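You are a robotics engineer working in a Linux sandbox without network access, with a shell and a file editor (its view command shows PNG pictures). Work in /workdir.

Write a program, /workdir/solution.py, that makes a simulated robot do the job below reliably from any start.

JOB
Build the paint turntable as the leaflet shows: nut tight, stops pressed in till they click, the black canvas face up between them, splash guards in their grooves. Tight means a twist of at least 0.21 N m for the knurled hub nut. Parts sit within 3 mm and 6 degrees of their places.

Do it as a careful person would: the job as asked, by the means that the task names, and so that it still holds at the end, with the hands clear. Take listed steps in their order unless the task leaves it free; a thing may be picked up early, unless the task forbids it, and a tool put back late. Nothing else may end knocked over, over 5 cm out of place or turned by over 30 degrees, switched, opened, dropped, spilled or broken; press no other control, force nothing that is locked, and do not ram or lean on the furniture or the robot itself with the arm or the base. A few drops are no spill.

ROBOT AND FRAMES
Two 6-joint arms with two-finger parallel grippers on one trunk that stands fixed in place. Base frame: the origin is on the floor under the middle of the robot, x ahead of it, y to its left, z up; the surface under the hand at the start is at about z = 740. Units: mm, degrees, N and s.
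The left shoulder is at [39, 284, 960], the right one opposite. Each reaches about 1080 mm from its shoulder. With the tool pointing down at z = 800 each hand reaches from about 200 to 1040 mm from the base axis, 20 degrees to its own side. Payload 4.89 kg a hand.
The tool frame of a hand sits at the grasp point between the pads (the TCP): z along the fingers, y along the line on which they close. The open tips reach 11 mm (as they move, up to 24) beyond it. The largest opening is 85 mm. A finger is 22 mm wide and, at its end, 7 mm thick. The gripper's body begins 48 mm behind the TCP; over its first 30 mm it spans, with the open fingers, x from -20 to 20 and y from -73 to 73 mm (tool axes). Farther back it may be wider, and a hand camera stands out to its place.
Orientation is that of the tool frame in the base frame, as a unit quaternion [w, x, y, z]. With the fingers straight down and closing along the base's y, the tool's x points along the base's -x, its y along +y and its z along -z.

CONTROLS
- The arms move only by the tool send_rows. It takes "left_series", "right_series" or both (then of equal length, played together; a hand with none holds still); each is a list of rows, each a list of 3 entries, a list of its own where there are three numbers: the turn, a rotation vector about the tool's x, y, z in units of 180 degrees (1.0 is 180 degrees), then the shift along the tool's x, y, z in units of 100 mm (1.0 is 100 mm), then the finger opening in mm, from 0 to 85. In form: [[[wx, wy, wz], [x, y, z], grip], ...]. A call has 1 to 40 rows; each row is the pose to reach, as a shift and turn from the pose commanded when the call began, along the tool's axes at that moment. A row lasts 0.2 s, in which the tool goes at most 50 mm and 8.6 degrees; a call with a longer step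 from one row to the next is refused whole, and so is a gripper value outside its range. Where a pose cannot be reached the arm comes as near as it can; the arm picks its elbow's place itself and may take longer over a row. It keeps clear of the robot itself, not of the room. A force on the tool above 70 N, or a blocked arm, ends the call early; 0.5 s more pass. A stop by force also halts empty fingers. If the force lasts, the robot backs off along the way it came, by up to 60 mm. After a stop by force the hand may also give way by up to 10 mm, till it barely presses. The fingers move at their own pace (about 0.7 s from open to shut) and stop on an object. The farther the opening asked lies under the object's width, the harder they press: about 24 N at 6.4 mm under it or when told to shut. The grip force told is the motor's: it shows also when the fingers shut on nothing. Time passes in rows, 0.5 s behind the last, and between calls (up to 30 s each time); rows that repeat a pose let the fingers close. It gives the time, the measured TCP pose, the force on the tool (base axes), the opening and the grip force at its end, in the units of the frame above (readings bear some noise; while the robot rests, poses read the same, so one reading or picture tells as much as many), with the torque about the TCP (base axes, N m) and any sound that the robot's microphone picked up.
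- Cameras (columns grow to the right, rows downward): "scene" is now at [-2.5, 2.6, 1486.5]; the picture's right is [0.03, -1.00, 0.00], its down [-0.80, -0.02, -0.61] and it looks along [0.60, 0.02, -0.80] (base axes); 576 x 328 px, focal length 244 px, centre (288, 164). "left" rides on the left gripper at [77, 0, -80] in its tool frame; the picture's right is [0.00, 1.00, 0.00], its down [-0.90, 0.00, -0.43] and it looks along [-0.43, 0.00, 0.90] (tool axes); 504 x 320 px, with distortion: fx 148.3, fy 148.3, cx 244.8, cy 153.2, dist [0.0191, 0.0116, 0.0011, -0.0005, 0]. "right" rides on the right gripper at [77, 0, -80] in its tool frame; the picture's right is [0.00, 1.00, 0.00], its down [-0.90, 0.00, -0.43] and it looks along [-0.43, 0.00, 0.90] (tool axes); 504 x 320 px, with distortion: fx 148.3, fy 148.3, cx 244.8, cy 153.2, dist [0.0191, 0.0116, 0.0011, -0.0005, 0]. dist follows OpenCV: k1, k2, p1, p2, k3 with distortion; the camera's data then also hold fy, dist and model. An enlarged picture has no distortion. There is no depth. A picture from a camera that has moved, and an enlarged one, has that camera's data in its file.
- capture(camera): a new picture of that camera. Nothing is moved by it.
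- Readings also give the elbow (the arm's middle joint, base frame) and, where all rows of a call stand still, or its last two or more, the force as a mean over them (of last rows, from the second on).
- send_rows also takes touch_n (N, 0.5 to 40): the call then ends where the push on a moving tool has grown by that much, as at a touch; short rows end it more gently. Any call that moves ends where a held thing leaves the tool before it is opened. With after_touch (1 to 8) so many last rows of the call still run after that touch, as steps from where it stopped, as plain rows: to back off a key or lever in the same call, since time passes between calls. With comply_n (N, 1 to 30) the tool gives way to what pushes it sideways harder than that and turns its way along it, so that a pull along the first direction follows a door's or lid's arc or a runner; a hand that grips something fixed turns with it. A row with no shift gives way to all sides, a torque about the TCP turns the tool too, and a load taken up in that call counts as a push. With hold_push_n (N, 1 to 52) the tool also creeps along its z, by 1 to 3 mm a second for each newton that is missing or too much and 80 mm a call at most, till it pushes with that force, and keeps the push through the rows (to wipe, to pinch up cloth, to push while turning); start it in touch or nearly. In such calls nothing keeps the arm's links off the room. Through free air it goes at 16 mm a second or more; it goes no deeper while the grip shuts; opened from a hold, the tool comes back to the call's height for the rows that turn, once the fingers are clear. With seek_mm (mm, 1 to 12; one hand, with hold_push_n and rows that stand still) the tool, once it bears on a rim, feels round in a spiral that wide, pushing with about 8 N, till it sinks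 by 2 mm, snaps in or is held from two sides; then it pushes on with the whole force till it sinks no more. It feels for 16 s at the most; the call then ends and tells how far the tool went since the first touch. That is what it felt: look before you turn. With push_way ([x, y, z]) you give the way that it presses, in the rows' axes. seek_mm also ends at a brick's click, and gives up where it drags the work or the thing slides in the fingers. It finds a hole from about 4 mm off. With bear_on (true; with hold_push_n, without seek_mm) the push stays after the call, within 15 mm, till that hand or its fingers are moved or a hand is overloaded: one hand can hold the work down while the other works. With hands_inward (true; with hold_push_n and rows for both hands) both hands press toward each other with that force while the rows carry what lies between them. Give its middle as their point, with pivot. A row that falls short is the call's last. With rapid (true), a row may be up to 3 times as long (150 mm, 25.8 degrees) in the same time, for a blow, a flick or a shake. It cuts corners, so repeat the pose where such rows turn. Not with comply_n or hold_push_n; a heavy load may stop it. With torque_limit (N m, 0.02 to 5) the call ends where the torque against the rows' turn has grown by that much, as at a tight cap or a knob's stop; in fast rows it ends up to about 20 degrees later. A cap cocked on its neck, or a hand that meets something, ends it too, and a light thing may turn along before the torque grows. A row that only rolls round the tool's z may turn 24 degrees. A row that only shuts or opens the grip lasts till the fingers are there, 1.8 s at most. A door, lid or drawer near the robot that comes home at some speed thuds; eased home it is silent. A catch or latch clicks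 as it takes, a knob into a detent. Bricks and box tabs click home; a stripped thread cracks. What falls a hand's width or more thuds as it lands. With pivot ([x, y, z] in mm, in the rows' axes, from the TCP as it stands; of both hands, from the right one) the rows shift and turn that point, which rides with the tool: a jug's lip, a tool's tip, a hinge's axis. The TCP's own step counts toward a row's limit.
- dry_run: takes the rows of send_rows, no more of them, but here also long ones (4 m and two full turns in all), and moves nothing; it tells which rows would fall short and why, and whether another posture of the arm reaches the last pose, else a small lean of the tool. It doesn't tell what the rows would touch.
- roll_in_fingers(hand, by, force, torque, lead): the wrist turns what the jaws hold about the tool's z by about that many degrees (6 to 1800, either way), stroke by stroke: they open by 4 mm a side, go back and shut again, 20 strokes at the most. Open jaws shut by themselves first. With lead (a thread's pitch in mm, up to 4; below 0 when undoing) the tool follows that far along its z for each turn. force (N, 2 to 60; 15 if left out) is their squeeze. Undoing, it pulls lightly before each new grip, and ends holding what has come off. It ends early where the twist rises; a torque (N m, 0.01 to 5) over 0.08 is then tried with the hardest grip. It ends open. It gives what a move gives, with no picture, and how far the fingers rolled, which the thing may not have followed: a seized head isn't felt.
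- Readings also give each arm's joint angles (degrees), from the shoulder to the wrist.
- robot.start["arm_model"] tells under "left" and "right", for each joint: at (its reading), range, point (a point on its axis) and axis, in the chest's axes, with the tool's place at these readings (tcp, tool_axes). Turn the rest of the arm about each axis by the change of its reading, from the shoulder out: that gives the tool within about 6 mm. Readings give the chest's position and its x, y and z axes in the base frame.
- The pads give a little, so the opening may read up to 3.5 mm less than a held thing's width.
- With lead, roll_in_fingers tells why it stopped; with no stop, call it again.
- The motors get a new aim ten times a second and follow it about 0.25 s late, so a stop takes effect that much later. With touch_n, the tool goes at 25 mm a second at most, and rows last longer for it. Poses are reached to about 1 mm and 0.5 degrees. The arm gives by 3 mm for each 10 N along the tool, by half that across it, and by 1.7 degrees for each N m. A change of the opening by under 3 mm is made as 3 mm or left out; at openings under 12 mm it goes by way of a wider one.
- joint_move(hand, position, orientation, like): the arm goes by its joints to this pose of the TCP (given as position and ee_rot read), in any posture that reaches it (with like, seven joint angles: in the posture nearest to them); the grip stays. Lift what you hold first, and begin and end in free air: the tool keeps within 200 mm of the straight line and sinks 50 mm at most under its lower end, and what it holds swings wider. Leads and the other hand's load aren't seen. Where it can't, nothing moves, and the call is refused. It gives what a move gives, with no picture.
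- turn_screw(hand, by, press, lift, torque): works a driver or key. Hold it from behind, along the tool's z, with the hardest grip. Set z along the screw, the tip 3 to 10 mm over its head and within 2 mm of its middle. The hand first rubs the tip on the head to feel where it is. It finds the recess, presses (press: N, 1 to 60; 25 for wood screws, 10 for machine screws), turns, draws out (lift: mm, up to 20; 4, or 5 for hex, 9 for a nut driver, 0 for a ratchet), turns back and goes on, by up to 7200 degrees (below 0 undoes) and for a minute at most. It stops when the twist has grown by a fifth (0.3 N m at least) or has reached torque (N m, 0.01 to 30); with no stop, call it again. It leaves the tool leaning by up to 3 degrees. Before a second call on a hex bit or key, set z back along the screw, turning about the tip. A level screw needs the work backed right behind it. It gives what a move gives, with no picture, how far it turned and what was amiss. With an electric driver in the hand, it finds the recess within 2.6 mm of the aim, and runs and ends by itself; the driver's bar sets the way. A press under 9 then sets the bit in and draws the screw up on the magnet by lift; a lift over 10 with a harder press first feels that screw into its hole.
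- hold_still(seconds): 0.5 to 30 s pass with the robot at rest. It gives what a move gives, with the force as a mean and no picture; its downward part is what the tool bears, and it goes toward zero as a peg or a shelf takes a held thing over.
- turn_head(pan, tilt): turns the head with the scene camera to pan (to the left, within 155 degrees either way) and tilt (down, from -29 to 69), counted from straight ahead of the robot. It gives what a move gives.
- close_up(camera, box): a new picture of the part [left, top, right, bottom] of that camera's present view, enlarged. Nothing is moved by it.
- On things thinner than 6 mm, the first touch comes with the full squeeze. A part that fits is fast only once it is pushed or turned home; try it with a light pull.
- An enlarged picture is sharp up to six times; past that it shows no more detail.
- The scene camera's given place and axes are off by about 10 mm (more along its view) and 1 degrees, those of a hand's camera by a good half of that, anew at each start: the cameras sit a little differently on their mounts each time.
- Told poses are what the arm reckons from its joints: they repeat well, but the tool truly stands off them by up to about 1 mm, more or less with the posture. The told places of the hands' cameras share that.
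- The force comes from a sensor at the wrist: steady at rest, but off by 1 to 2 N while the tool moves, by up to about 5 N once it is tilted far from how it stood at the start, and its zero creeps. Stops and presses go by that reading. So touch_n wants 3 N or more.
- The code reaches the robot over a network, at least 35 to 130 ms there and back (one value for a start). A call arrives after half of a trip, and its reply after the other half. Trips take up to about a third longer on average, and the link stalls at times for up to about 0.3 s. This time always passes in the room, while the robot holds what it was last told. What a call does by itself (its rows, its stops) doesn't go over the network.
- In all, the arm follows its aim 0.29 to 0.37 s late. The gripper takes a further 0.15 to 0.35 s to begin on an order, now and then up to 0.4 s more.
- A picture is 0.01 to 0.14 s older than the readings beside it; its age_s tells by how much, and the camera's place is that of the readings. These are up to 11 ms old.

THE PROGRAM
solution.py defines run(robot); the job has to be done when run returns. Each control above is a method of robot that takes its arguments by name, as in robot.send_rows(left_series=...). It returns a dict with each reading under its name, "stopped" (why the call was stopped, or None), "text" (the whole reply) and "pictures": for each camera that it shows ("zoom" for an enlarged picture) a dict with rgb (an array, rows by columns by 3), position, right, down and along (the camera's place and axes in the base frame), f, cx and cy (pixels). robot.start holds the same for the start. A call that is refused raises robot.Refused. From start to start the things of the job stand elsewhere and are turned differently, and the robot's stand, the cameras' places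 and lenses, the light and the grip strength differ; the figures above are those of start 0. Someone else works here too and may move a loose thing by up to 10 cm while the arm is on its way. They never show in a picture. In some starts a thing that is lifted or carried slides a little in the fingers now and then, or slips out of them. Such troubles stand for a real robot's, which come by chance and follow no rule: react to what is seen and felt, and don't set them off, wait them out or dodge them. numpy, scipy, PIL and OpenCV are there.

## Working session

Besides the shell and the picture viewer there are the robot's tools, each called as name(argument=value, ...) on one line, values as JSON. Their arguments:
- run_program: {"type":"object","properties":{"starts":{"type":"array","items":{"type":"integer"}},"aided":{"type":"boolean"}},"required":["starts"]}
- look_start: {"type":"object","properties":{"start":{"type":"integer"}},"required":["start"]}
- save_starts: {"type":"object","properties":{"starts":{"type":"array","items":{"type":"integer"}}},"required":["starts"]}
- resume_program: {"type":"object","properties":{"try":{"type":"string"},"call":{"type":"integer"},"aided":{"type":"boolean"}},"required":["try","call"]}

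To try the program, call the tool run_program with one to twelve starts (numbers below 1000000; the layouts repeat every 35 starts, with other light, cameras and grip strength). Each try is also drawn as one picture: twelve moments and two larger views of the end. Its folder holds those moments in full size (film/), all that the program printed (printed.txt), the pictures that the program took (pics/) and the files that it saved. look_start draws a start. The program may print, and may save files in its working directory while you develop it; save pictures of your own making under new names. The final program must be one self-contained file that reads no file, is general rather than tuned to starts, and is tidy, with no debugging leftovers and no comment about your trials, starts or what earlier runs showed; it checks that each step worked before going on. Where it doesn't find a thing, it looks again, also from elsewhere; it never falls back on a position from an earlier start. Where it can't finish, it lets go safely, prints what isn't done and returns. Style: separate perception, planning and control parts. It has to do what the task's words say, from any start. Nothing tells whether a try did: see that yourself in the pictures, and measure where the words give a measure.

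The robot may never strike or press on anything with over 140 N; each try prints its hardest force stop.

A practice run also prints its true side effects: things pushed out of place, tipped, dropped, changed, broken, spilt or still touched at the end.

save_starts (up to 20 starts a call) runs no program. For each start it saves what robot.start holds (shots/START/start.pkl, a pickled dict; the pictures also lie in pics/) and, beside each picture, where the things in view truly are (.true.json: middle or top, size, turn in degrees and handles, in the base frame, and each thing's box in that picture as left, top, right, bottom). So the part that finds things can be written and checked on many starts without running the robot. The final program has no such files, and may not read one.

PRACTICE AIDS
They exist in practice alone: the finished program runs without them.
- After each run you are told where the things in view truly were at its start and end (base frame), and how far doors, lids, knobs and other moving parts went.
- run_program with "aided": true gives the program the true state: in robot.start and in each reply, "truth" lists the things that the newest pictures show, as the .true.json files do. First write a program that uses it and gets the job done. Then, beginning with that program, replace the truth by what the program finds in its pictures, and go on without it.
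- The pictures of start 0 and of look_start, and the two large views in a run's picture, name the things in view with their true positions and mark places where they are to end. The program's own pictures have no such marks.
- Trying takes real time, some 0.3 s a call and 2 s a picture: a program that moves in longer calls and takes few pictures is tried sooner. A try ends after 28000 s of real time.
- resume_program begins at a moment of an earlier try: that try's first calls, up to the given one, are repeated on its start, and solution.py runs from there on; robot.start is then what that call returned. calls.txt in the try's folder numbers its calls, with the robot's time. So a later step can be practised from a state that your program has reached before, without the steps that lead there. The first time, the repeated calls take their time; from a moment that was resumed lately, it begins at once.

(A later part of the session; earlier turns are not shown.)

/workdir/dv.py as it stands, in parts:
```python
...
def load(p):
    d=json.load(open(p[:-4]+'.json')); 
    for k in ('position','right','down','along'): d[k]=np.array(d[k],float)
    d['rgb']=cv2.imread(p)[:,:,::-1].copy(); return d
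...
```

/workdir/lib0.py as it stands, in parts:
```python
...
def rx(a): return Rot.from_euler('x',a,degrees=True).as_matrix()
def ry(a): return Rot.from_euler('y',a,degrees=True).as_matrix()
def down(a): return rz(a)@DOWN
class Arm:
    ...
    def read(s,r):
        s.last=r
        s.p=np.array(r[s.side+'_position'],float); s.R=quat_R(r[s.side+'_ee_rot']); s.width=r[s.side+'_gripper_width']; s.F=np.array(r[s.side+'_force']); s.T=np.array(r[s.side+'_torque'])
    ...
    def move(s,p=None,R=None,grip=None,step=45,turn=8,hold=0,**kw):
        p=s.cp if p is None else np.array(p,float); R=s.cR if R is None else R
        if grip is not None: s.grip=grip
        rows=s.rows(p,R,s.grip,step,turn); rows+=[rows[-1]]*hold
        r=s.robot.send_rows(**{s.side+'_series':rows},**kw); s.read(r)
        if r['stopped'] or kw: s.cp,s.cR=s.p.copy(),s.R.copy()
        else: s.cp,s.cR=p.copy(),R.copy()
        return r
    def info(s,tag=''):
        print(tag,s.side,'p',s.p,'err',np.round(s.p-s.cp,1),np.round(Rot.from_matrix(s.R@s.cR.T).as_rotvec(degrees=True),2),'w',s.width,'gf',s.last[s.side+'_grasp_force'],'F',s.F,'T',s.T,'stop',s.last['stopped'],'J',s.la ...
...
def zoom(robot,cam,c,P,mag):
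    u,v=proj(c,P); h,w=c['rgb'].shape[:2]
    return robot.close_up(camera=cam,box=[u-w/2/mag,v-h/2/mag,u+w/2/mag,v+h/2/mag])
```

run_program(starts=[0], aided=true)

```text
start 0: the program ran to its end; ended at 6 s after 13 calls; force stops 0; side effects: none; picture: runs/004_start0/film.png
truly, at the start (base frame, mm): turntable base middle [713.0, 12.0, 783.0], turned -93.0 degrees; wide washer middle [891.0, 71.0, 759.0], turned 180.0 degrees; wide washer middle [891.0, -1.0, 759.0], turned 180.0 degrees; thrust bearing middle [408.0, -18.0, 745.0], turned -27.0 degrees; turntable hub middle [505.0, -17.0, 768.0], turned -53.0 degrees; orange cross arm middle [1055.0, -126.0, 747.0], turned 167.0 degrees; green cross arm middle [961.0, -212.0, 747.0], turned -174.0 degrees; black primed canvas middle [1025.0, 20.0, 789.0], turned 180.0 degrees; splash guard middle [410.0, -103.0, 793.0], turned 180.0 degrees; splash guard middle [410.0, -138.0, 793.0], turned 180.0 degrees; splash guard middle [410.0, -173.0, 793.0], turned 180.0 degrees; splash guard middle [410.0, -208.0, 793.0], turned 180.0 degrees; knurled hub nut middle [324.0, -12.0, 747.0], turned -167.0 degrees; canvas stop middle [496.0, 85.0, 761.0], turned 180.0 degrees; canvas stop middle [442.0, 85.0, 761.0], turned 180.0 degrees; canvas stop middle [388.0, 85.0, 761.0], turned 180.0 degrees
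truly, at the end (base frame, mm): turntable base middle [713.0, 12.0, 783.0], turned -93.0 degrees; wide washer middle [891.0, 71.0, 759.0], turned 180.0 degrees; thrust bearing middle [408.0, -18.0, 745.0], turned -27.0 degrees; turntable hub middle [505.0, -17.0, 768.0], turned -53.0 degrees; orange cross arm middle [1055.0, -126.0, 747.0], turned 167.0 degrees; green cross arm middle [961.0, -212.0, 747.0], turned -174.0 degrees; black primed canvas middle [1025.0, 20.0, 789.0], turned 180.0 degrees; splash guard middle [410.0, -103.0, 793.0], turned 180.0 degrees; splash guard middle [410.0, -138.0, 793.0], turned 180.0 degrees; splash guard middle [410.0, -173.0, 793.0], turned 180.0 degrees; splash guard middle [410.0, -208.0, 793.0], turned 180.0 degrees; knurled hub nut middle [324.0, -12.0, 747.0], turned -167.0 degrees; canvas stop middle [496.0, 85.0, 761.0], turned 180.0 degrees; canvas stop middle [442.0, 85.0, 761.0], turned 180.0 degrees; canvas stop middle [388.0, 85.0, 761.0], turned 180.0 degrees; canvas stop middle [334.0, 85.0, 761.0], turned 180.0 degrees
 right p [ 399.8 -419.6 1199.8] err [-0.2  0.4 -0.2] [ 0.12 -0.23  0.  ] w 85.0 gf 0.1 F [0.1 0.3 0.2] T [-0.03  0.03 -0.01] stop None J [-23.2, -23.5, 0.0, 100.0, 76.6, 89.9, -23.4] t 2.0
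time_s: 2.0
left_position: [519.2, 211.7, 1002.7]
left_ee_rot: [0.0, 0.001, 1.0, 0.0]
left_force: [-0.6, 0.0, -0.4]
left_torque: [-0.01, -0.08, 0.0]
left_gripper_width: 85.0
left_grasp_force: 0.1
left_joint angles: [9.0, 2.7, 0.0, 108.2, 110.9, 90.0, 8.9]
left_elbow: [78.1, 410.0, 1385.0]
right_position: [399.8, -419.6, 1199.8]
right_ee_rot: [0.002, -0.002, 1.0, 0.0]
right_force: [0.1, 0.3, 0.2]
right_torque: [-0.03, 0.03, -0.01]
right_gripper_width: 85.0
right_grasp_force: 0.1
right_joint angles: [-23.2, -23.5, 0.0, 100.0, 76.6, 89.9, -23.4]
right_elbow: [-93.0, -347.1, 1349.9]
right joints allow a turn about the tool's z of: [190.0, -150.0]
chest position: [-0.0, -0.1, 960.0]
chest axes: [[1.0, -0.0001, 0.0001], [0.0001, 1.0, 0.0], [-0.0001, 0.0, 1.0]]
head pan, tilt: [1.8, 52.8]
dict_keys(['stopped', 'text', 'time_s', 'left_position', 'left_ee_rot', 'left_force', 'left_torque', 'left_gripper_width', 'left_grasp_force', 'left_joint angles', 'left_elbow', 'right_position', 'right_ee_rot', 'right_force', 'right_torque', 'right_gripper_width', 'right_grasp_force', 'right_joint angles', 'right_elbow', "right joints allow a turn about the tool's z of", 'chest position', 'chest axes', 'head pan, tilt', 'truth', 'pictures']) dict_keys([])
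 left p [722.2 -59.3 999.5] err [ 0.2  0.7 -0.5] [ 0.24 -0.18  0.37] w 85.0 gf 0.0 F [0.1 0.2 1.7] T [0.13 0.   0.04] stop None J [12.3, 38.4, 0.0, 79.6, 135.3, 37.1, -68.8] t 5.3
time_s: 5.3
left_position: [722.2, -59.3, 999.5]
left_ee_rot: [0.327, 0.626, 0.629, -0.323]
left_force: [0.1, 0.2, 1.7]
left_torque: [0.13, 0.0, 0.04]
left_gripper_width: 85.0
left_grasp_force: 0.0
left_joint angles: [12.3, 38.4, 0.0, 79.6, 135.3, 37.1, -68.8]
left_elbow: [316.1, 357.0, 1293.0]
right_position: [399.9, -419.8, 1199.7]
right_ee_rot: [0.0, -0.002, 1.0, -0.001]
right_force: [0.2, 0.1, 0.0]
right_torque: [-0.02, 0.01, -0.02]
right_gripper_width: 85.0
right_grasp_force: 0.1
right_joint angles: [-23.1, -23.4, 0.0, 99.9, 76.5, 90.1, -23.3]
right_elbow: [-92.3, -347.2, 1349.9]
left joints allow a turn about the tool's z of: [100.0, -240.0]
chest position: [0.2, -0.2, 960.0]
chest axes: [[1.0, -0.0001, 0.0], [0.0001, 1.0, 0.0], [0.0, 0.0, 1.0]]
head pan, tilt: [1.8, 52.8]
5.99 times; it has an f, cx and cy of its own
```

```bash
cd /workdir; ls runs/004_start0/pics; cat > mont.py <<'E'
import sys,cv2,numpy as np
out,cols,scale=sys.argv[1],int(sys.argv[2]),float(sys.argv[3])
ims=[cv2.imread(p) for p in sys.argv[4:]]
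h=max(i.shape[0] for i in ims); w=max(i.shape[1] for i in ims)
rows=(len(ims)+cols-1)//cols
M=np.zeros((rows*h,cols*w,3),np.uint8)
for k,i in enumerate(ims): M[k//cols*h:k//cols*h+i.shape[0],k%cols*w:k%cols*w+i.shape[1]]=i
cv2.imwrite(out,cv2.resize(M,None,fx=scale,fy=scale,interpolation=cv2.INTER_CUBIC if scale>=1 else cv2.INTER_AREA))
E
mkdir -p v; python3 mont.py v/a.png 1 2.5 runs/004_start0/pics/002_zoom.png; python3 mont.py v/b.png 3 1 $(ls runs/004_start0/pics/*zoom.png | tail -9)
```

```text
000_left.json
000_left.png
000_right.json
000_right.png
000_scene.json
000_scene.png
004_left.json
004_left.png
005_zoom.json
005_zoom.png
006_zoom.json
006_zoom.png
007_zoom.json
007_zoom.png
008_zoom.json
008_zoom.png
009_zoom.json
009_zoom.png
010_zoom.json
010_zoom.png
011_zoom.json
011_zoom.png
012_zoom.json
012_zoom.png
013_zoom.json
013_zoom.png
014_zoom.json
014_zoom.png[ WARN:0@0.032] global loadsave.cpp:275 findDecoder imread_('runs/004_start0/pics/002_zoom.png'): can't open/read file: check file path/integrity
Traceback (most recent call last):
  File "/workdir/mont.py", line 4, in <module>
    h=max(i.shape[0] for i in ims); w=max(i.shape[1] for i in ims)
  File "/workdir/mont.py", line 4, in <genexpr>
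    h=max(i.shape[0] for i in ims); w=max(i.shape[1] for i in ims)
          ^^^^^^^
AttributeError: 'NoneType' object has no attribute 'shape'
```

View /workdir/v/a.png

```text
The path /workdir/v/a.png does not exist. Please provide a valid path.
```

View /workdir/v/b.png

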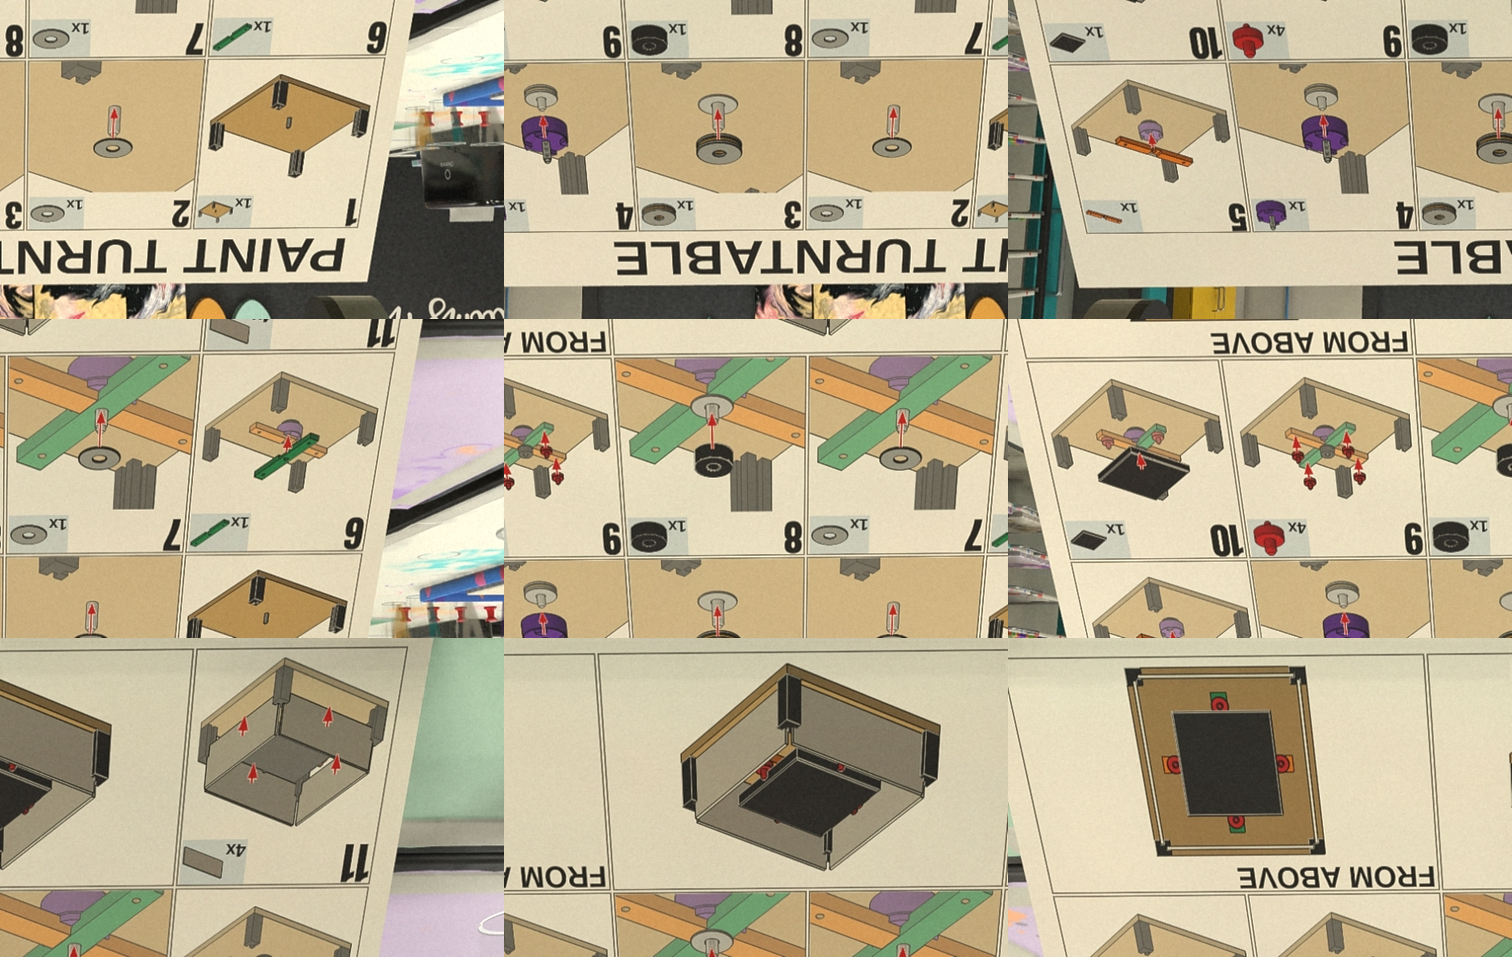

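```bash
cd /workdir; python3 -c "
import cv2,numpy as np
P='runs/004_start0/pics/%03d_zoom.png'
def g(i): return cv2.resize(cv2.imread(P%i)[::-1,::-1],None,fx=1.7,fy=1.7,interpolation=cv2.INTER_CUBIC)
cv2.imwrite('v/a.png',np.vstack([np.hstack([g(7),g(8)]),np.hstack([g(9),g(11)])]))
"
```

```text
(no output)
```

View /workdir/v/a.png

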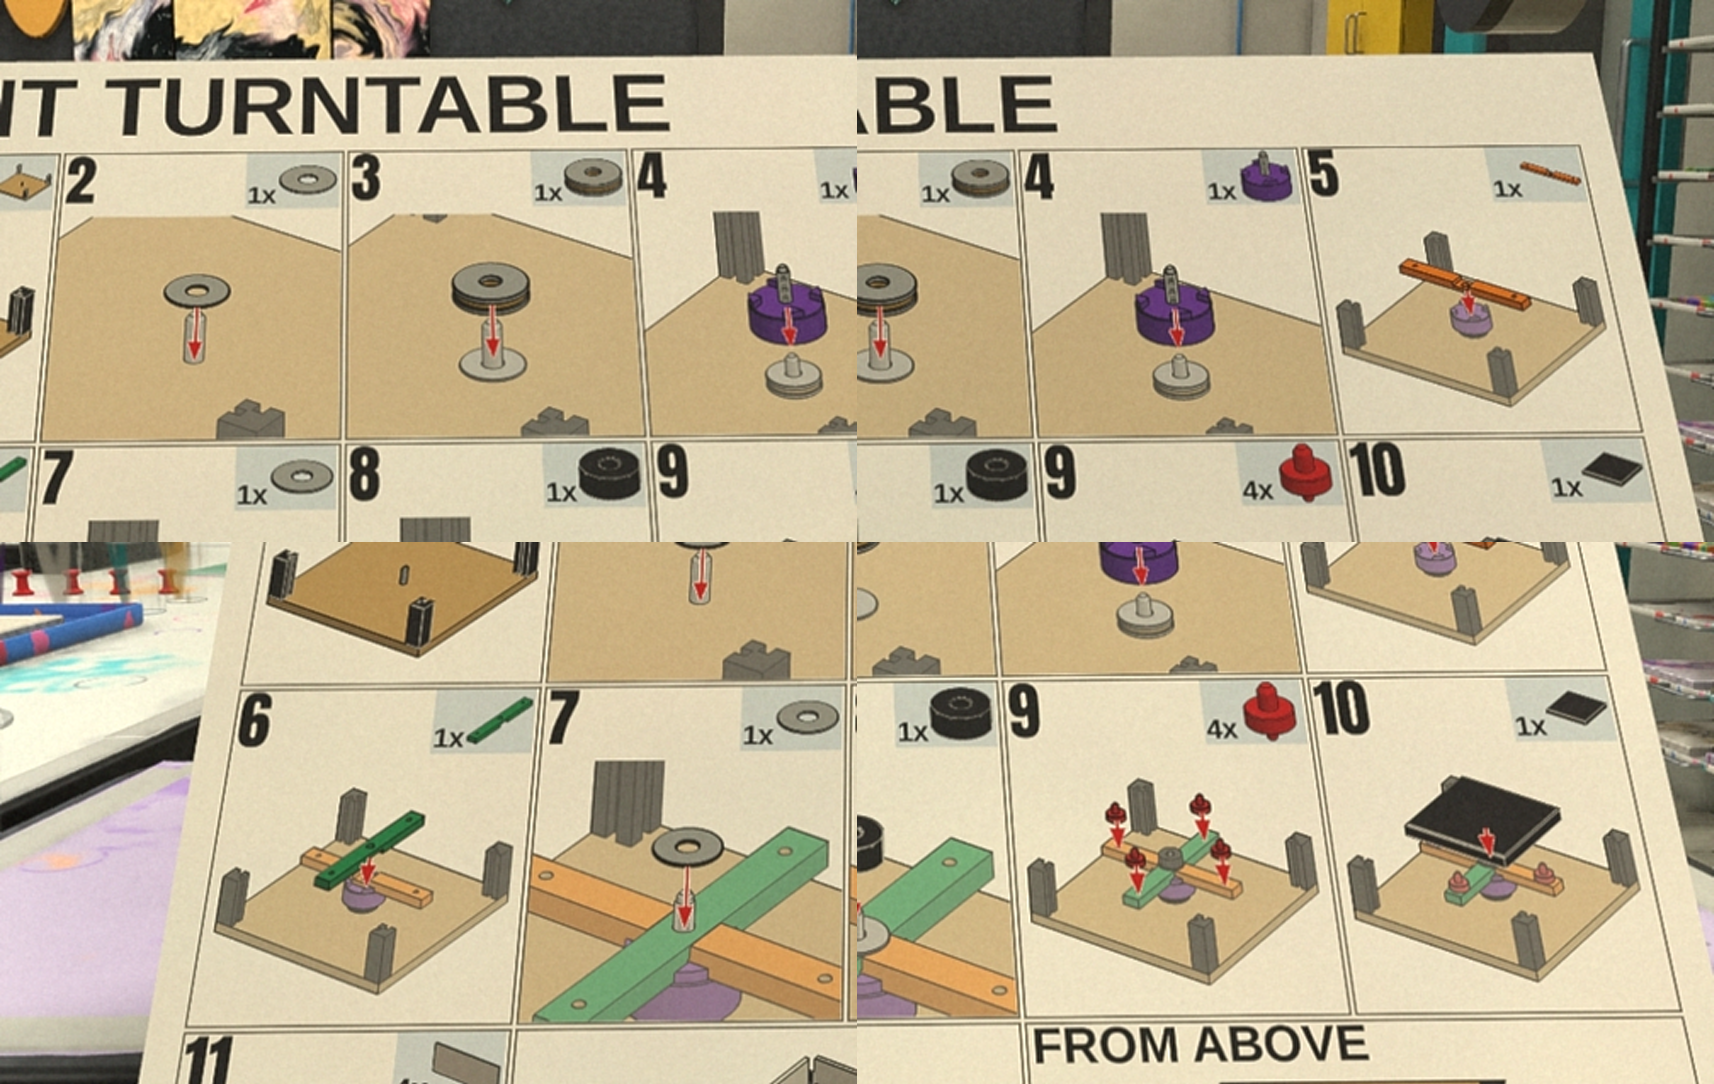

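```bash
cd /workdir; cat > truth_list.py <<'E'
import json,glob,sys,os
def truth(s):
    seen={}
    for c in ('scene','left','right'):
        f=f'shots/{s}/pics/000_{c}.true.json'
        if not os.path.exists(f): continue
        for t in json.load(open(f))['things']:
            seen[(t['name'],tuple(t['centre']))]=t
    return [seen[k] for k in sorted(seen)]
if __name__=='__main__':
  for s in sorted(int(x) for x in os.listdir('shots')):
    T=truth(s); out=[]
    for n,a in (('turntable base','base'),('black primed canvas','canv'),('wide washer','wash'),('canvas stop','stop'),('splash guard','guard'),('orange cross arm','or'),('green cross arm','gr'),('thrust bearing','bear'),('turntable hub','hub'),('knurled hub nut','nut')):
        L=[t for t in T if t['name']==n]
        if not L: out.append(a+' -'); continue
        t=L[-1]; out.append('%s %d,%d%s'%(a,t['centre'][0],t['centre'][1],('@%d'%t['yaw']) if a in('base','or','gr') or (a in('canv','guard') and abs(t['yaw'])!=180) else '')+(' TILT' if t['tilt'] else ''))
    print(s,'|'.join(out), {t['name'] for t in T}-{'turntable base','black primed canvas','wide washer','canvas stop','splash guard','orange cross arm','green cross arm','thrust bearing','turntable hub','knurled hub nut'} or '', min(t['foot_top_z'][0] for t in T))
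E
python3 truth_list.py; python3 - <<'E'
import pickle,os,cv2,numpy as np
ims=[]
for s in sorted(int(x) for x in os.listdir('/workdir/shots')):
    d=pickle.load(open(f'/workdir/shots/{s}/start.pkl','rb'))
    print(s,d['left_position'],d['right_position'],d['head pan, tilt'],d['chest position'],d['pictures']['scene']['f'],d['pictures']['left']['f'],d['pictures']['right']['f'])
    im=d['pictures']['scene']['rgb'][20:270,150:450,::-1].copy(); cv2.putText(im,str(s),(5,240),0,0.8,(0,0,255),2); ims.append(im)
ims.append(ims[0]*0)
cv2.imwrite('/workdir/v/a.png',np.vstack([np.hstack(ims[i:i+5]) for i in range(0,20,5)]))
E
```

```text
0 base 713,12@-93|canv 1025,20|wash 891,71|stop 496,85|guard 410,-103|or 1055,-126@167|gr 961,-212@-174|bear 408,-18|hub 505,-17|nut 324,-12  740.0
1 base 701,-146@-92|canv 1025,-30|wash 891,21|stop 496,35|guard 410,-153|or 1023,-172@-145|gr 1001,-271@-1|bear 760,56|hub 501,-90|nut 366,-88  740.0
2 base 655,-60@180|canv 975,20|wash 841,71|stop 446,85|guard 360,-103|or 981,-98@-166|gr 992,-226@144|bear 360,-46|hub 459,-36|nut 261,19  740.0
3 base 655,-110@-180|canv 975,-30|wash 841,21|stop 446,35|guard 360,-153|or 936,-162@15|gr 1064,-268@9|bear 548,105|hub 458,-48|nut 356,-94  740.0
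5 base 705,-110@-180|canv 1025,-30|wash 891,21|stop 496,35|guard 410,-153|or 988,77@-178|gr 1029,-166@9|bear 402,-51|hub 513,-73|nut 285,-66  740.0
6 base 655,90@180|canv 975,170|wash 841,221|stop 446,235|guard 360,47|or 915,22@179|gr 935,-45@178|bear 360,-215|hub 443,112|nut 282,163  740.0
7 base 655,-60@180|canv 975,20|wash 841,71|stop 446,85|guard 360,-103|or 916,-123@5|gr 1027,-241@-170|bear 434,156|hub 427,-26|nut 341,17  740.0
8 base 655,-10@-180|canv 975,70|wash 841,121|stop 446,135|guard 360,-53|or 946,-49@-18|gr 1045,-185@-167|bear 338,-231|hub 399,63|nut 265,45  740.0
9 base 705,-110@-180|canv 1025,-30|wash 891,21|stop 496,35|guard 410,-153|or 1003,-178@156|gr 977,-343@109|bear 439,-354|hub 444,-65|nut 360,-78  740.0
10 base 705,-110@180|canv 1025,-30|wash 891,21|stop 496,35|guard 410,-153|or 979,-179@-27|gr 994,-264@0|bear 616,69|hub 449,-77|nut 335,-66  740.0
11 base 655,-10@180|canv 975,70|wash 841,121|stop 446,135|guard 360,-53|or 979,-82@-8|gr 942,-172@-161|bear 341,197|hub 417,40|nut 346,31  740.0
12 base 655,90@-180|canv 975,170|wash 841,221|stop 446,235|guard 360,47|or 979,56@9|gr 956,-100@-58|bear 326,138|hub 525,271|nut 244,125  740.0
13 base 655,-110@-180|canv 975,-30|wash 841,21|stop 446,35|guard 360,-153|or 965,-163@-168|gr 1014,-272@-5|bear 598,80|hub 421,-62|nut 254,-37  740.0
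14 base 655,90@180|canv 975,170|wash 841,221|stop 446,235|guard 360,47|or 973,25@10|gr 983,-51@-176|bear 376,-139|hub 410,169|nut 376,101  740.0
15 base 673,144@91|canv 975,170|wash 841,221|stop 446,235|guard 360,47|or 966,73@19|gr 960,-87@-81|bear 324,-136|hub 369,112|nut 244,165  740.0
16 base 655,40@180|canv 975,120|wash 841,171|stop 446,185|guard 360,-3|or 979,-122@-34|gr 972,9@-17|bear 365,103|hub 470,102|nut 269,105  740.0
17 base 655,-10@180|canv 975,70|wash 841,121|stop 446,135|guard 360,-53|or 992,-19@-159|gr 1073,-174@172|bear 435,76|hub 464,0|nut 320,11  740.0
18 base 655,-10@180|canv 975,70|wash 841,121|stop 446,135|guard 360,-53|or 939,-91@4|gr 990,-38@180|bear 351,44|hub 452,41|nut 262,43  740.0
19 base 705,-10@180|canv 1025,70|wash 891,121|stop 496,135|guard 410,-53|or 1024,-31@173|gr 1026,-151@-175|bear 405,61|hub 505,54|nut 327,63  740.0
0 [519.2, 211.7, 1002.7] [552.5, -282.0, 1081.8] [1.8, 52.8] [0.1, -0.1, 960.0] 244.5 148.3 148.3
1 [542.0, 142.7, 1012.5] [498.3, -385.4, 1007.9] [-5.7, 51.9] [-0.2, 0.0, 960.1] 219.4 148.3 148.3
2 [550.1, 110.9, 1064.5] [471.9, -302.2, 986.9] [-2.2, 53.8] [-0.0, 0.0, 959.9] 217.4 148.3 148.3
3 [612.0, 158.4, 1020.9] [560.3, -320.2, 985.4] [-14.0, 52.0] [0.1, 0.1, 960.0] 263.2 148.3 148.3
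5 [553.9, 84.4, 1021.5] [563.9, -329.0, 1043.6] [-4.1, 52.8] [-0.0, 0.2, 960.0] 257.2 148.3 148.3
6 [617.2, 291.0, 1013.3] [611.7, -211.3, 1090.3] [-10.6, 55.7] [-0.1, -0.0, 959.9] 200.5 148.3 148.3
7 [541.9, 144.6, 1065.2] [574.0, -251.1, 1024.3] [3.4, 54.3] [-0.1, -0.2, 960.1] 199.3 148.3 148.3
8 [602.0, 158.3, 1042.4] [467.3, -310.0, 997.7] [-12.3, 53.7] [0.1, 0.2, 960.1] 205.8 148.3 148.3
9 [644.6, 59.5, 1002.2] [522.2, -444.1, 1045.4] [-15.9, 51.4] [-0.0, -0.0, 959.8] 231.9 148.3 148.3
10 [551.3, 102.5, 1001.3] [666.5, -335.3, 1092.0] [-6.6, 51.2] [-0.0, 0.1, 960.0] 269.3 148.3 148.3
11 [513.6, 225.7, 1094.0] [520.7, -207.7, 1004.8] [0.3, 53.7] [0.1, -0.0, 960.0] 255.5 148.3 148.3
12 [617.1, 448.9, 1016.4] [670.5, -230.8, 987.2] [9.0, 54.6] [0.1, -0.0, 960.0] 257.6 148.3 148.3
13 [530.7, 181.0, 1020.4] [598.1, -385.3, 1068.4] [-17.8, 54.1] [-0.1, -0.2, 960.0] 219.7 148.3 148.3
14 [686.3, 382.0, 1045.6] [629.5, -142.0, 1061.5] [13.9, 54.8] [0.1, 0.1, 960.0] 247.7 148.3 148.3
15 [546.8, 372.2, 1015.2] [544.8, -128.5, 1028.4] [11.8, 54.8] [0.0, 0.1, 960.0] 223.5 148.3 148.3
16 [510.0, 232.3, 1063.8] [645.3, -141.3, 997.1] [3.4, 53.3] [-0.1, -0.0, 960.0] 222.4 148.3 148.3
17 [586.6, 281.8, 1074.5] [556.2, -259.9, 1036.9] [-4.7, 51.6] [-0.0, -0.1, 960.0] 223.8 148.3 148.3
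18 [668.1, 351.8, 992.3] [533.3, -173.6, 1046.6] [7.7, 55.3] [0.1, 0.1, 959.9] 247.0 148.3 148.3
19 [636.0, 246.5, 1003.7] [670.3, -258.1, 1045.5] [-6.6, 51.4] [0.1, 0.1, 959.9] 207.4 148.3 148.3
```

View /workdir/v/a.png

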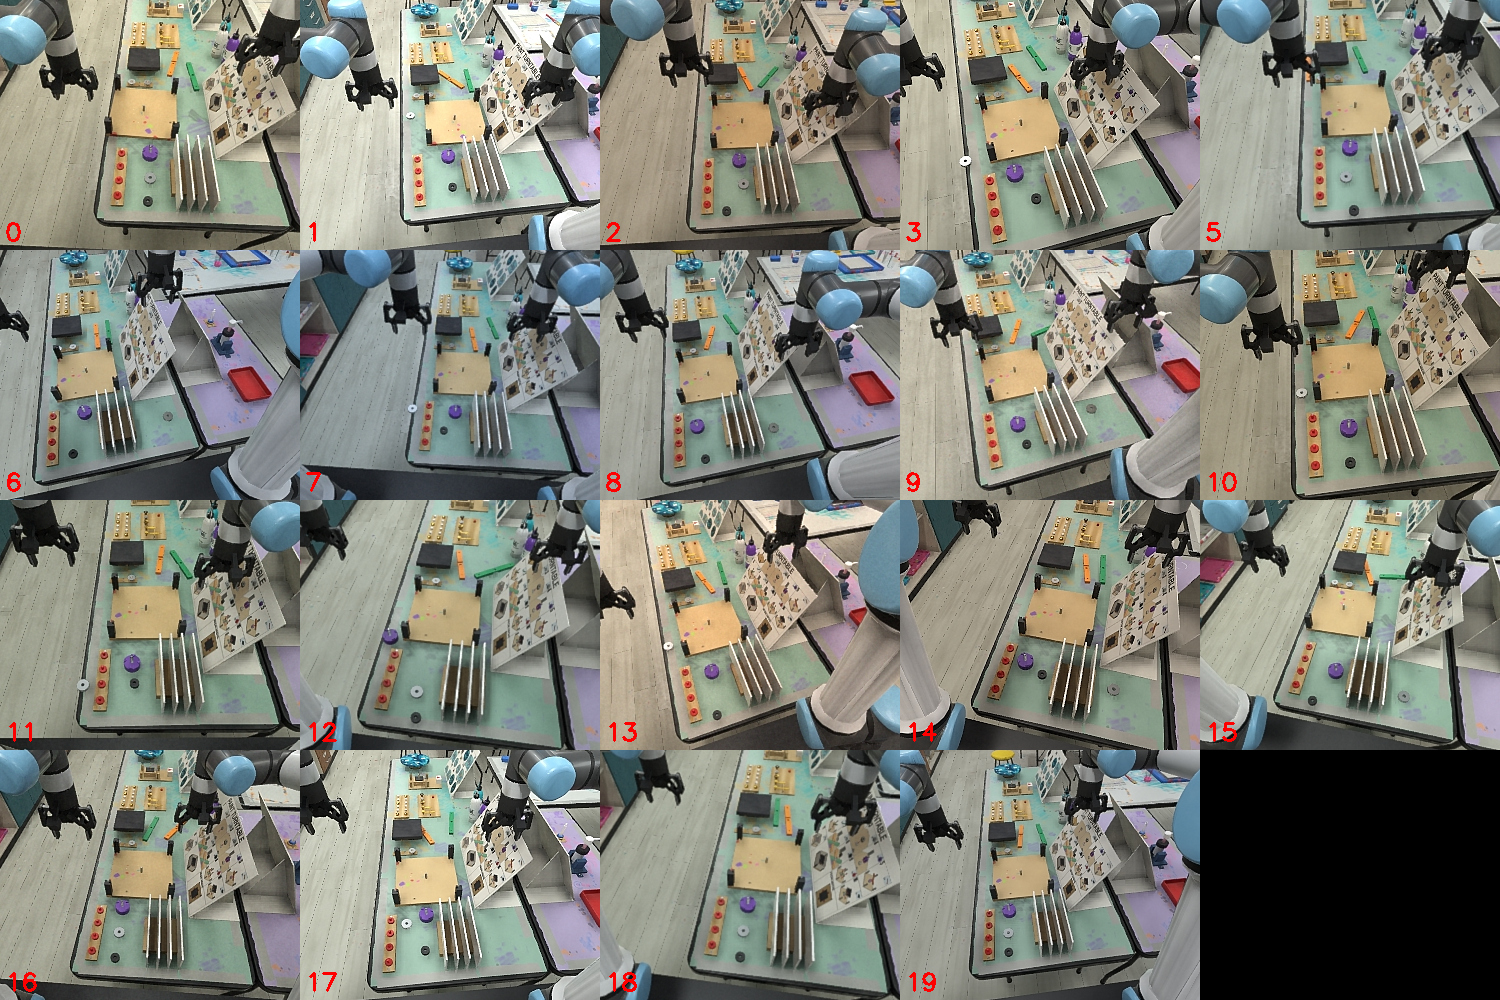

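```bash
cd /workdir; cat >> lib0.py <<'E'
CAMP=np.array([77.,0,-80])
def cam_at(arm,C,R): return arm.move(np.array(C,float)-R@CAMP,R)
def camdata(arm):
    a=np.array([-0.43,0,0.903]); d=np.array([-0.903,0,-0.43])
    return dict(position=arm.p+arm.R@CAMP,right=arm.R[:,1],down=arm.R@d,along=arm.R@a,f=148.3,cx=244.8,cy=153.2,rgb=np.zeros((320,504,3)))
def look(arm,P,mag):
    return zoom(arm.robot,arm.side,camdata(arm),P,mag)
E
cat lib0.py > solution.py; cat >> solution.py <<'E'
def run(robot):
    L,Rr=Arm(robot,'left'),Arm(robot,'right')
    r=Rr.move([400,-420,1200])
    # far side, low view
    L.move([780,40,900],ry(-50)@down(0)); L.info()
    look(L,[860,35,760],4)
    look(L,[975,20,780],3)
    look(L,[981,-130,750],3)
    # above base
    L.move([680,-60,900],down(0)); L.info()
    look(L,[655,-60,760],6)
    look(L,[655-125,-60+125,827],6)
    look(L,[655-125,-60-125,827],6)
    # above hub
    L.move([530,-36,900],down(0)); L.info()
    look(L,[459,-36,770],6)
    look(L,[360,-46,750],6)
    look(L,[420,85,760],5)
    look(L,[360,-150,800],2)
    # side low view from the left
    L.move([400,200,850],rx(-50)@down(-90)); L.info()
    look(L,[400,85,760],4)
    look(L,[400,-40,760],6)
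    L.move([700,200,850]); L.info()
    look(L,[655,-60,760],6)
    look(L,[780,65,790],4)
    L.move([850,200,850]); L.info()
    look(L,[841,40,760],6)
    look(L,[975,20,770],3)
E
```

```text
(no output)
```

run_program(starts=[2], aided=true)

```text
start 2: the program crashed; ended at 6 s after 8 calls; force stops 0; side effects: none; picture: runs/005_start2/film.png
truly, at the start (base frame, mm): turntable base middle [655.0, -60.0, 783.0], turned 180.0 degrees; wide washer middle [841.0, 71.0, 759.0], turned 180.0 degrees; wide washer middle [841.0, -1.0, 759.0], turned 180.0 degrees; thrust bearing middle [360.0, -46.0, 745.0], turned 95.0 degrees; turntable hub middle [459.0, -36.0, 768.0], turned 66.0 degrees; orange cross arm middle [981.0, -98.0, 747.0], turned -166.0 degrees; green cross arm middle [992.0, -226.0, 747.0], turned 144.0 degrees; black primed canvas middle [975.0, 20.0, 789.0], turned 180.0 degrees; splash guard middle [360.0, -103.0, 793.0], turned 180.0 degrees; splash guard middle [360.0, -138.0, 793.0], turned 180.0 degrees; splash guard middle [360.0, -173.0, 793.0], turned 180.0 degrees; splash guard middle [360.0, -208.0, 793.0], turned 180.0 degrees; knurled hub nut middle [261.0, 19.0, 747.0], turned 2.0 degrees; canvas stop middle [446.0, 85.0, 761.0], turned 180.0 degrees; canvas stop middle [392.0, 85.0, 761.0], turned 180.0 degrees; canvas stop middle [338.0, 85.0, 761.0], turned 180.0 degrees
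truly, at the end (base frame, mm): turntable base middle [655.0, -60.0, 783.0], turned 180.0 degrees; wide washer middle [841.0, 71.0, 759.0], turned 180.0 degrees; wide washer middle [841.0, -1.0, 759.0], turned 180.0 degrees; thrust bearing middle [360.0, -46.0, 745.0], turned 95.0 degrees; turntable hub middle [459.0, -36.0, 768.0], turned 66.0 degrees; orange cross arm middle [981.0, -98.0, 747.0], turned -166.0 degrees; green cross arm middle [992.0, -226.0, 747.0], turned 144.0 degrees; black primed canvas middle [975.0, 20.0, 789.0], turned 180.0 degrees; splash guard middle [360.0, -103.0, 793.0], turned 180.0 degrees; splash guard middle [360.0, -138.0, 793.0], turned 180.0 degrees; splash guard middle [360.0, -173.0, 793.0], turned 180.0 degrees; splash guard middle [360.0, -208.0, 793.0], turned 180.0 degrees; knurled hub nut middle [261.0, 19.0, 747.0], turned 2.0 degrees; canvas stop middle [446.0, 85.0, 761.0], turned 180.0 degrees; canvas stop middle [392.0, 85.0, 761.0], turned 180.0 degrees; canvas stop middle [338.0, 85.0, 761.0], turned 180.0 degrees
 left p [779.7  40.  900.1] err [-0.3  0.   0.1] [0.16 0.46 0.2 ] w 85.2 gf 0.2 F [-0.9  2.1  3.6] T [-0.25  0.37 -0.2 ] stop None J [23.7, 44.7, 0.0, 90.5, 182.3, 108.1, 15.9] t 4.0
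 left p [679.6 -59.8 900.6] err [-0.4  0.2  0.6] [-0.11  0.11  0.23] w 85.2 gf 0.2 F [ 0.3  0.5 -0.1] T [-0.07  0.07  0.  ] stop None J [27.9, 44.7, 0.0, 63.0, 107.6, 89.8, 28.1] t 6.2
Traceback (most recent call last):
  File "solution.py", line 55, in run
    look(L,[655-125,-60+125,827],6)
    ~~~~^^^^^^^^^^^^^^^^^^^^^^^^^^^
  File "solution.py", line 43, in look
    return zoom(arm.robot,arm.side,camdata(arm),P,mag)
  File "solution.py", line 36, in zoom
    return robot.close_up(camera=cam,box=[u-w/2/mag,v-h/2/mag,u+w/2/mag,v+h/2/mag])
           ~~~~~~~~~~~~~~^^^^^^^^^^^^^^^^^^^^^^^^^^^^^^^^^^^^^^^^^^^^^^^^^^^^^^^^^^
Refused: -53.73155147788928 is not a number from 0 to 320
```

```bash
cd /workdir; python3 - <<'E'
s=open('lib0.py').read()
s=s.replace("    return robot.close_up(camera=cam,box","    u=min(max(u,w/2/mag+.01),w-w/2/mag-.01); v=min(max(v,h/2/mag+.01),h-h/2/mag-.01)\n    return robot.close_up(camera=cam,box")
open('lib0.py','w').write(s)
E
cat lib0.py > solution.py; cat >> solution.py <<'E'
def run(robot):
    L,Rr=Arm(robot,'left'),Arm(robot,'right')
    r=Rr.move([400,-420,1200])
    # far side, low view
    L.move([780,40,900],ry(-50)@down(0))
    look(L,[850,35,760],6)
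    look(L,[975,20,780],4)
    look(L,[981,-130,750],4)
    # above base
    L.move([680,-60,900],down(0))
    look(L,[655,-60,760],6)
    L.move([600,50,900],down(0))
    look(L,[655-125,-60+125,827],6)
    # above hub
    L.move([510,-36,900],down(0))
    look(L,[459,-36,770],6)
    L.move([410,-36,900],down(0))
    look(L,[360,-46,750],6)
    look(L,[400,85,760],5)
    look(L,[360,-150,800],2)
    # side low view from the left
    L.move([400,200,850],rx(-50)@down(-90)); L.info()
    look(L,[400,85,760],4)
    look(L,[400,-40,760],6)
    L.move([700,200,850]); L.info()
    look(L,[655,-60,760],6)
    look(L,[780,65,790],4)
    L.move([850,200,850]); L.info()
    look(L,[841,40,760],6)
    look(L,[975,20,770],3)
E
```

```text
(no output)
```

run_program(starts=[2], aided=true)

```text
start 2: the program ran to its end; ended at 18 s after 24 calls; force stops 0; side effects: none; picture: runs/006_start2/film.png
truly, at the start (base frame, mm): turntable base middle [655.0, -60.0, 783.0], turned 180.0 degrees; wide washer middle [841.0, 71.0, 759.0], turned 180.0 degrees; wide washer middle [841.0, -1.0, 759.0], turned 180.0 degrees; thrust bearing middle [360.0, -46.0, 745.0], turned 95.0 degrees; turntable hub middle [459.0, -36.0, 768.0], turned 66.0 degrees; orange cross arm middle [981.0, -98.0, 747.0], turned -166.0 degrees; green cross arm middle [992.0, -226.0, 747.0], turned 144.0 degrees; black primed canvas middle [975.0, 20.0, 789.0], turned 180.0 degrees; splash guard middle [360.0, -103.0, 793.0], turned 180.0 degrees; splash guard middle [360.0, -138.0, 793.0], turned 180.0 degrees; splash guard middle [360.0, -173.0, 793.0], turned 180.0 degrees; splash guard middle [360.0, -208.0, 793.0], turned 180.0 degrees; knurled hub nut middle [261.0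, 19.0, 747.0], turned 2.0 degrees; canvas stop middle [446.0, 85.0, 761.0], turned 180.0 degrees; canvas stop middle [392.0, 85.0, 761.0], turned 180.0 degrees; canvas stop middle [338.0, 85.0, 761.0], turned 180.0 degrees
truly, at the end (base frame, mm): turntable base middle [655.0, -60.0, 783.0], turned 180.0 degrees; wide washer middle [841.0, 71.0, 759.0], turned 180.0 degrees; wide washer middle [841.0, -1.0, 759.0], turned 180.0 degrees; thrust bearing middle [360.0, -46.0, 745.0], turned 95.0 degrees; turntable hub middle [459.0, -36.0, 768.0], turned 66.0 degrees; orange cross arm middle [981.0, -98.0, 747.0], turned -166.0 degrees; green cross arm middle [992.0, -226.0, 747.0], turned 144.0 degrees; black primed canvas middle [975.0, 20.0, 789.0], turned 180.0 degrees; splash guard middle [360.0, -103.0, 793.0], turned 180.0 degrees; splash guard middle [360.0, -138.0, 793.0], turned 180.0 degrees; splash guard middle [360.0, -173.0, 793.0], turned 180.0 degrees; splash guard middle [360.0, -208.0, 793.0], turned 180.0 degrees; knurled hub nut middle [261.0, 19.0, 747.0], turned 2.0 degrees; canvas stop middle [446.0, 85.0, 761.0], turned 180.0 degrees; canvas stop middle [392.0, 85.0, 761.0], turned 180.0 degrees; canvas stop middle [338.0, 85.0, 761.0], turned 180.0 degrees
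 left p [399.4 200.3 850.9] err [-0.6  0.3  0.9] [ 0.06 -0.22  0.1 ] w 85.2 gf 0.0 F [ 2.9  0.6 -1.9] T [-0.29  0.27 -0.29] stop None J [-17.4, 4.2, 0.0, 147.3, 132.1, 42.9, -116.0] t 13.7
 left p [700.1 200.3 849.6] err [ 0.1  0.3 -0.4] [ 0.24 -0.11 -0.04] w 85.2 gf 0.0 F [ 2.7  0.7 -1.9] T [-0.28  0.25 -0.23] stop None J [-8.9, 36.4, 0.0, 98.8, 124.8, 41.0, -103.7] t 16.0
 left p [849.5 200.2 850.7] err [-0.5  0.2  0.7] [ 0.35 -0.07 -0.15] w 85.2 gf 0.1 F [ 2.8  0.9 -1.7] T [-0.3   0.29 -0.27] stop None J [-7.2, 53.0, 0.0, 66.6, 111.1, 40.8, -101.3] t 17.6
```

```bash
cd /workdir; d=$(ls -d runs/* | tail -1); ls $d/pics/*zoom.png; python3 mont.py v/a.png 3 1.25 $(ls $d/pics/*zoom.png | head -9);  python3 mont.py v/b.png 3 1.25 $(ls $d/pics/*zoom.png | tail -6)
```

```text
runs/006_start2/pics/003_zoom.png
runs/006_start2/pics/004_zoom.png
runs/006_start2/pics/005_zoom.png
runs/006_start2/pics/008_zoom.png
runs/006_start2/pics/010_zoom.png
runs/006_start2/pics/012_zoom.png
runs/006_start2/pics/014_zoom.png
runs/006_start2/pics/015_zoom.png
runs/006_start2/pics/016_zoom.png
runs/006_start2/pics/019_zoom.png
runs/006_start2/pics/020_zoom.png
runs/006_start2/pics/022_zoom.png
runs/006_start2/pics/023_zoom.png
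runs/006_start2/pics/025_zoom.png
runs/006_start2/pics/026_zoom.png
```

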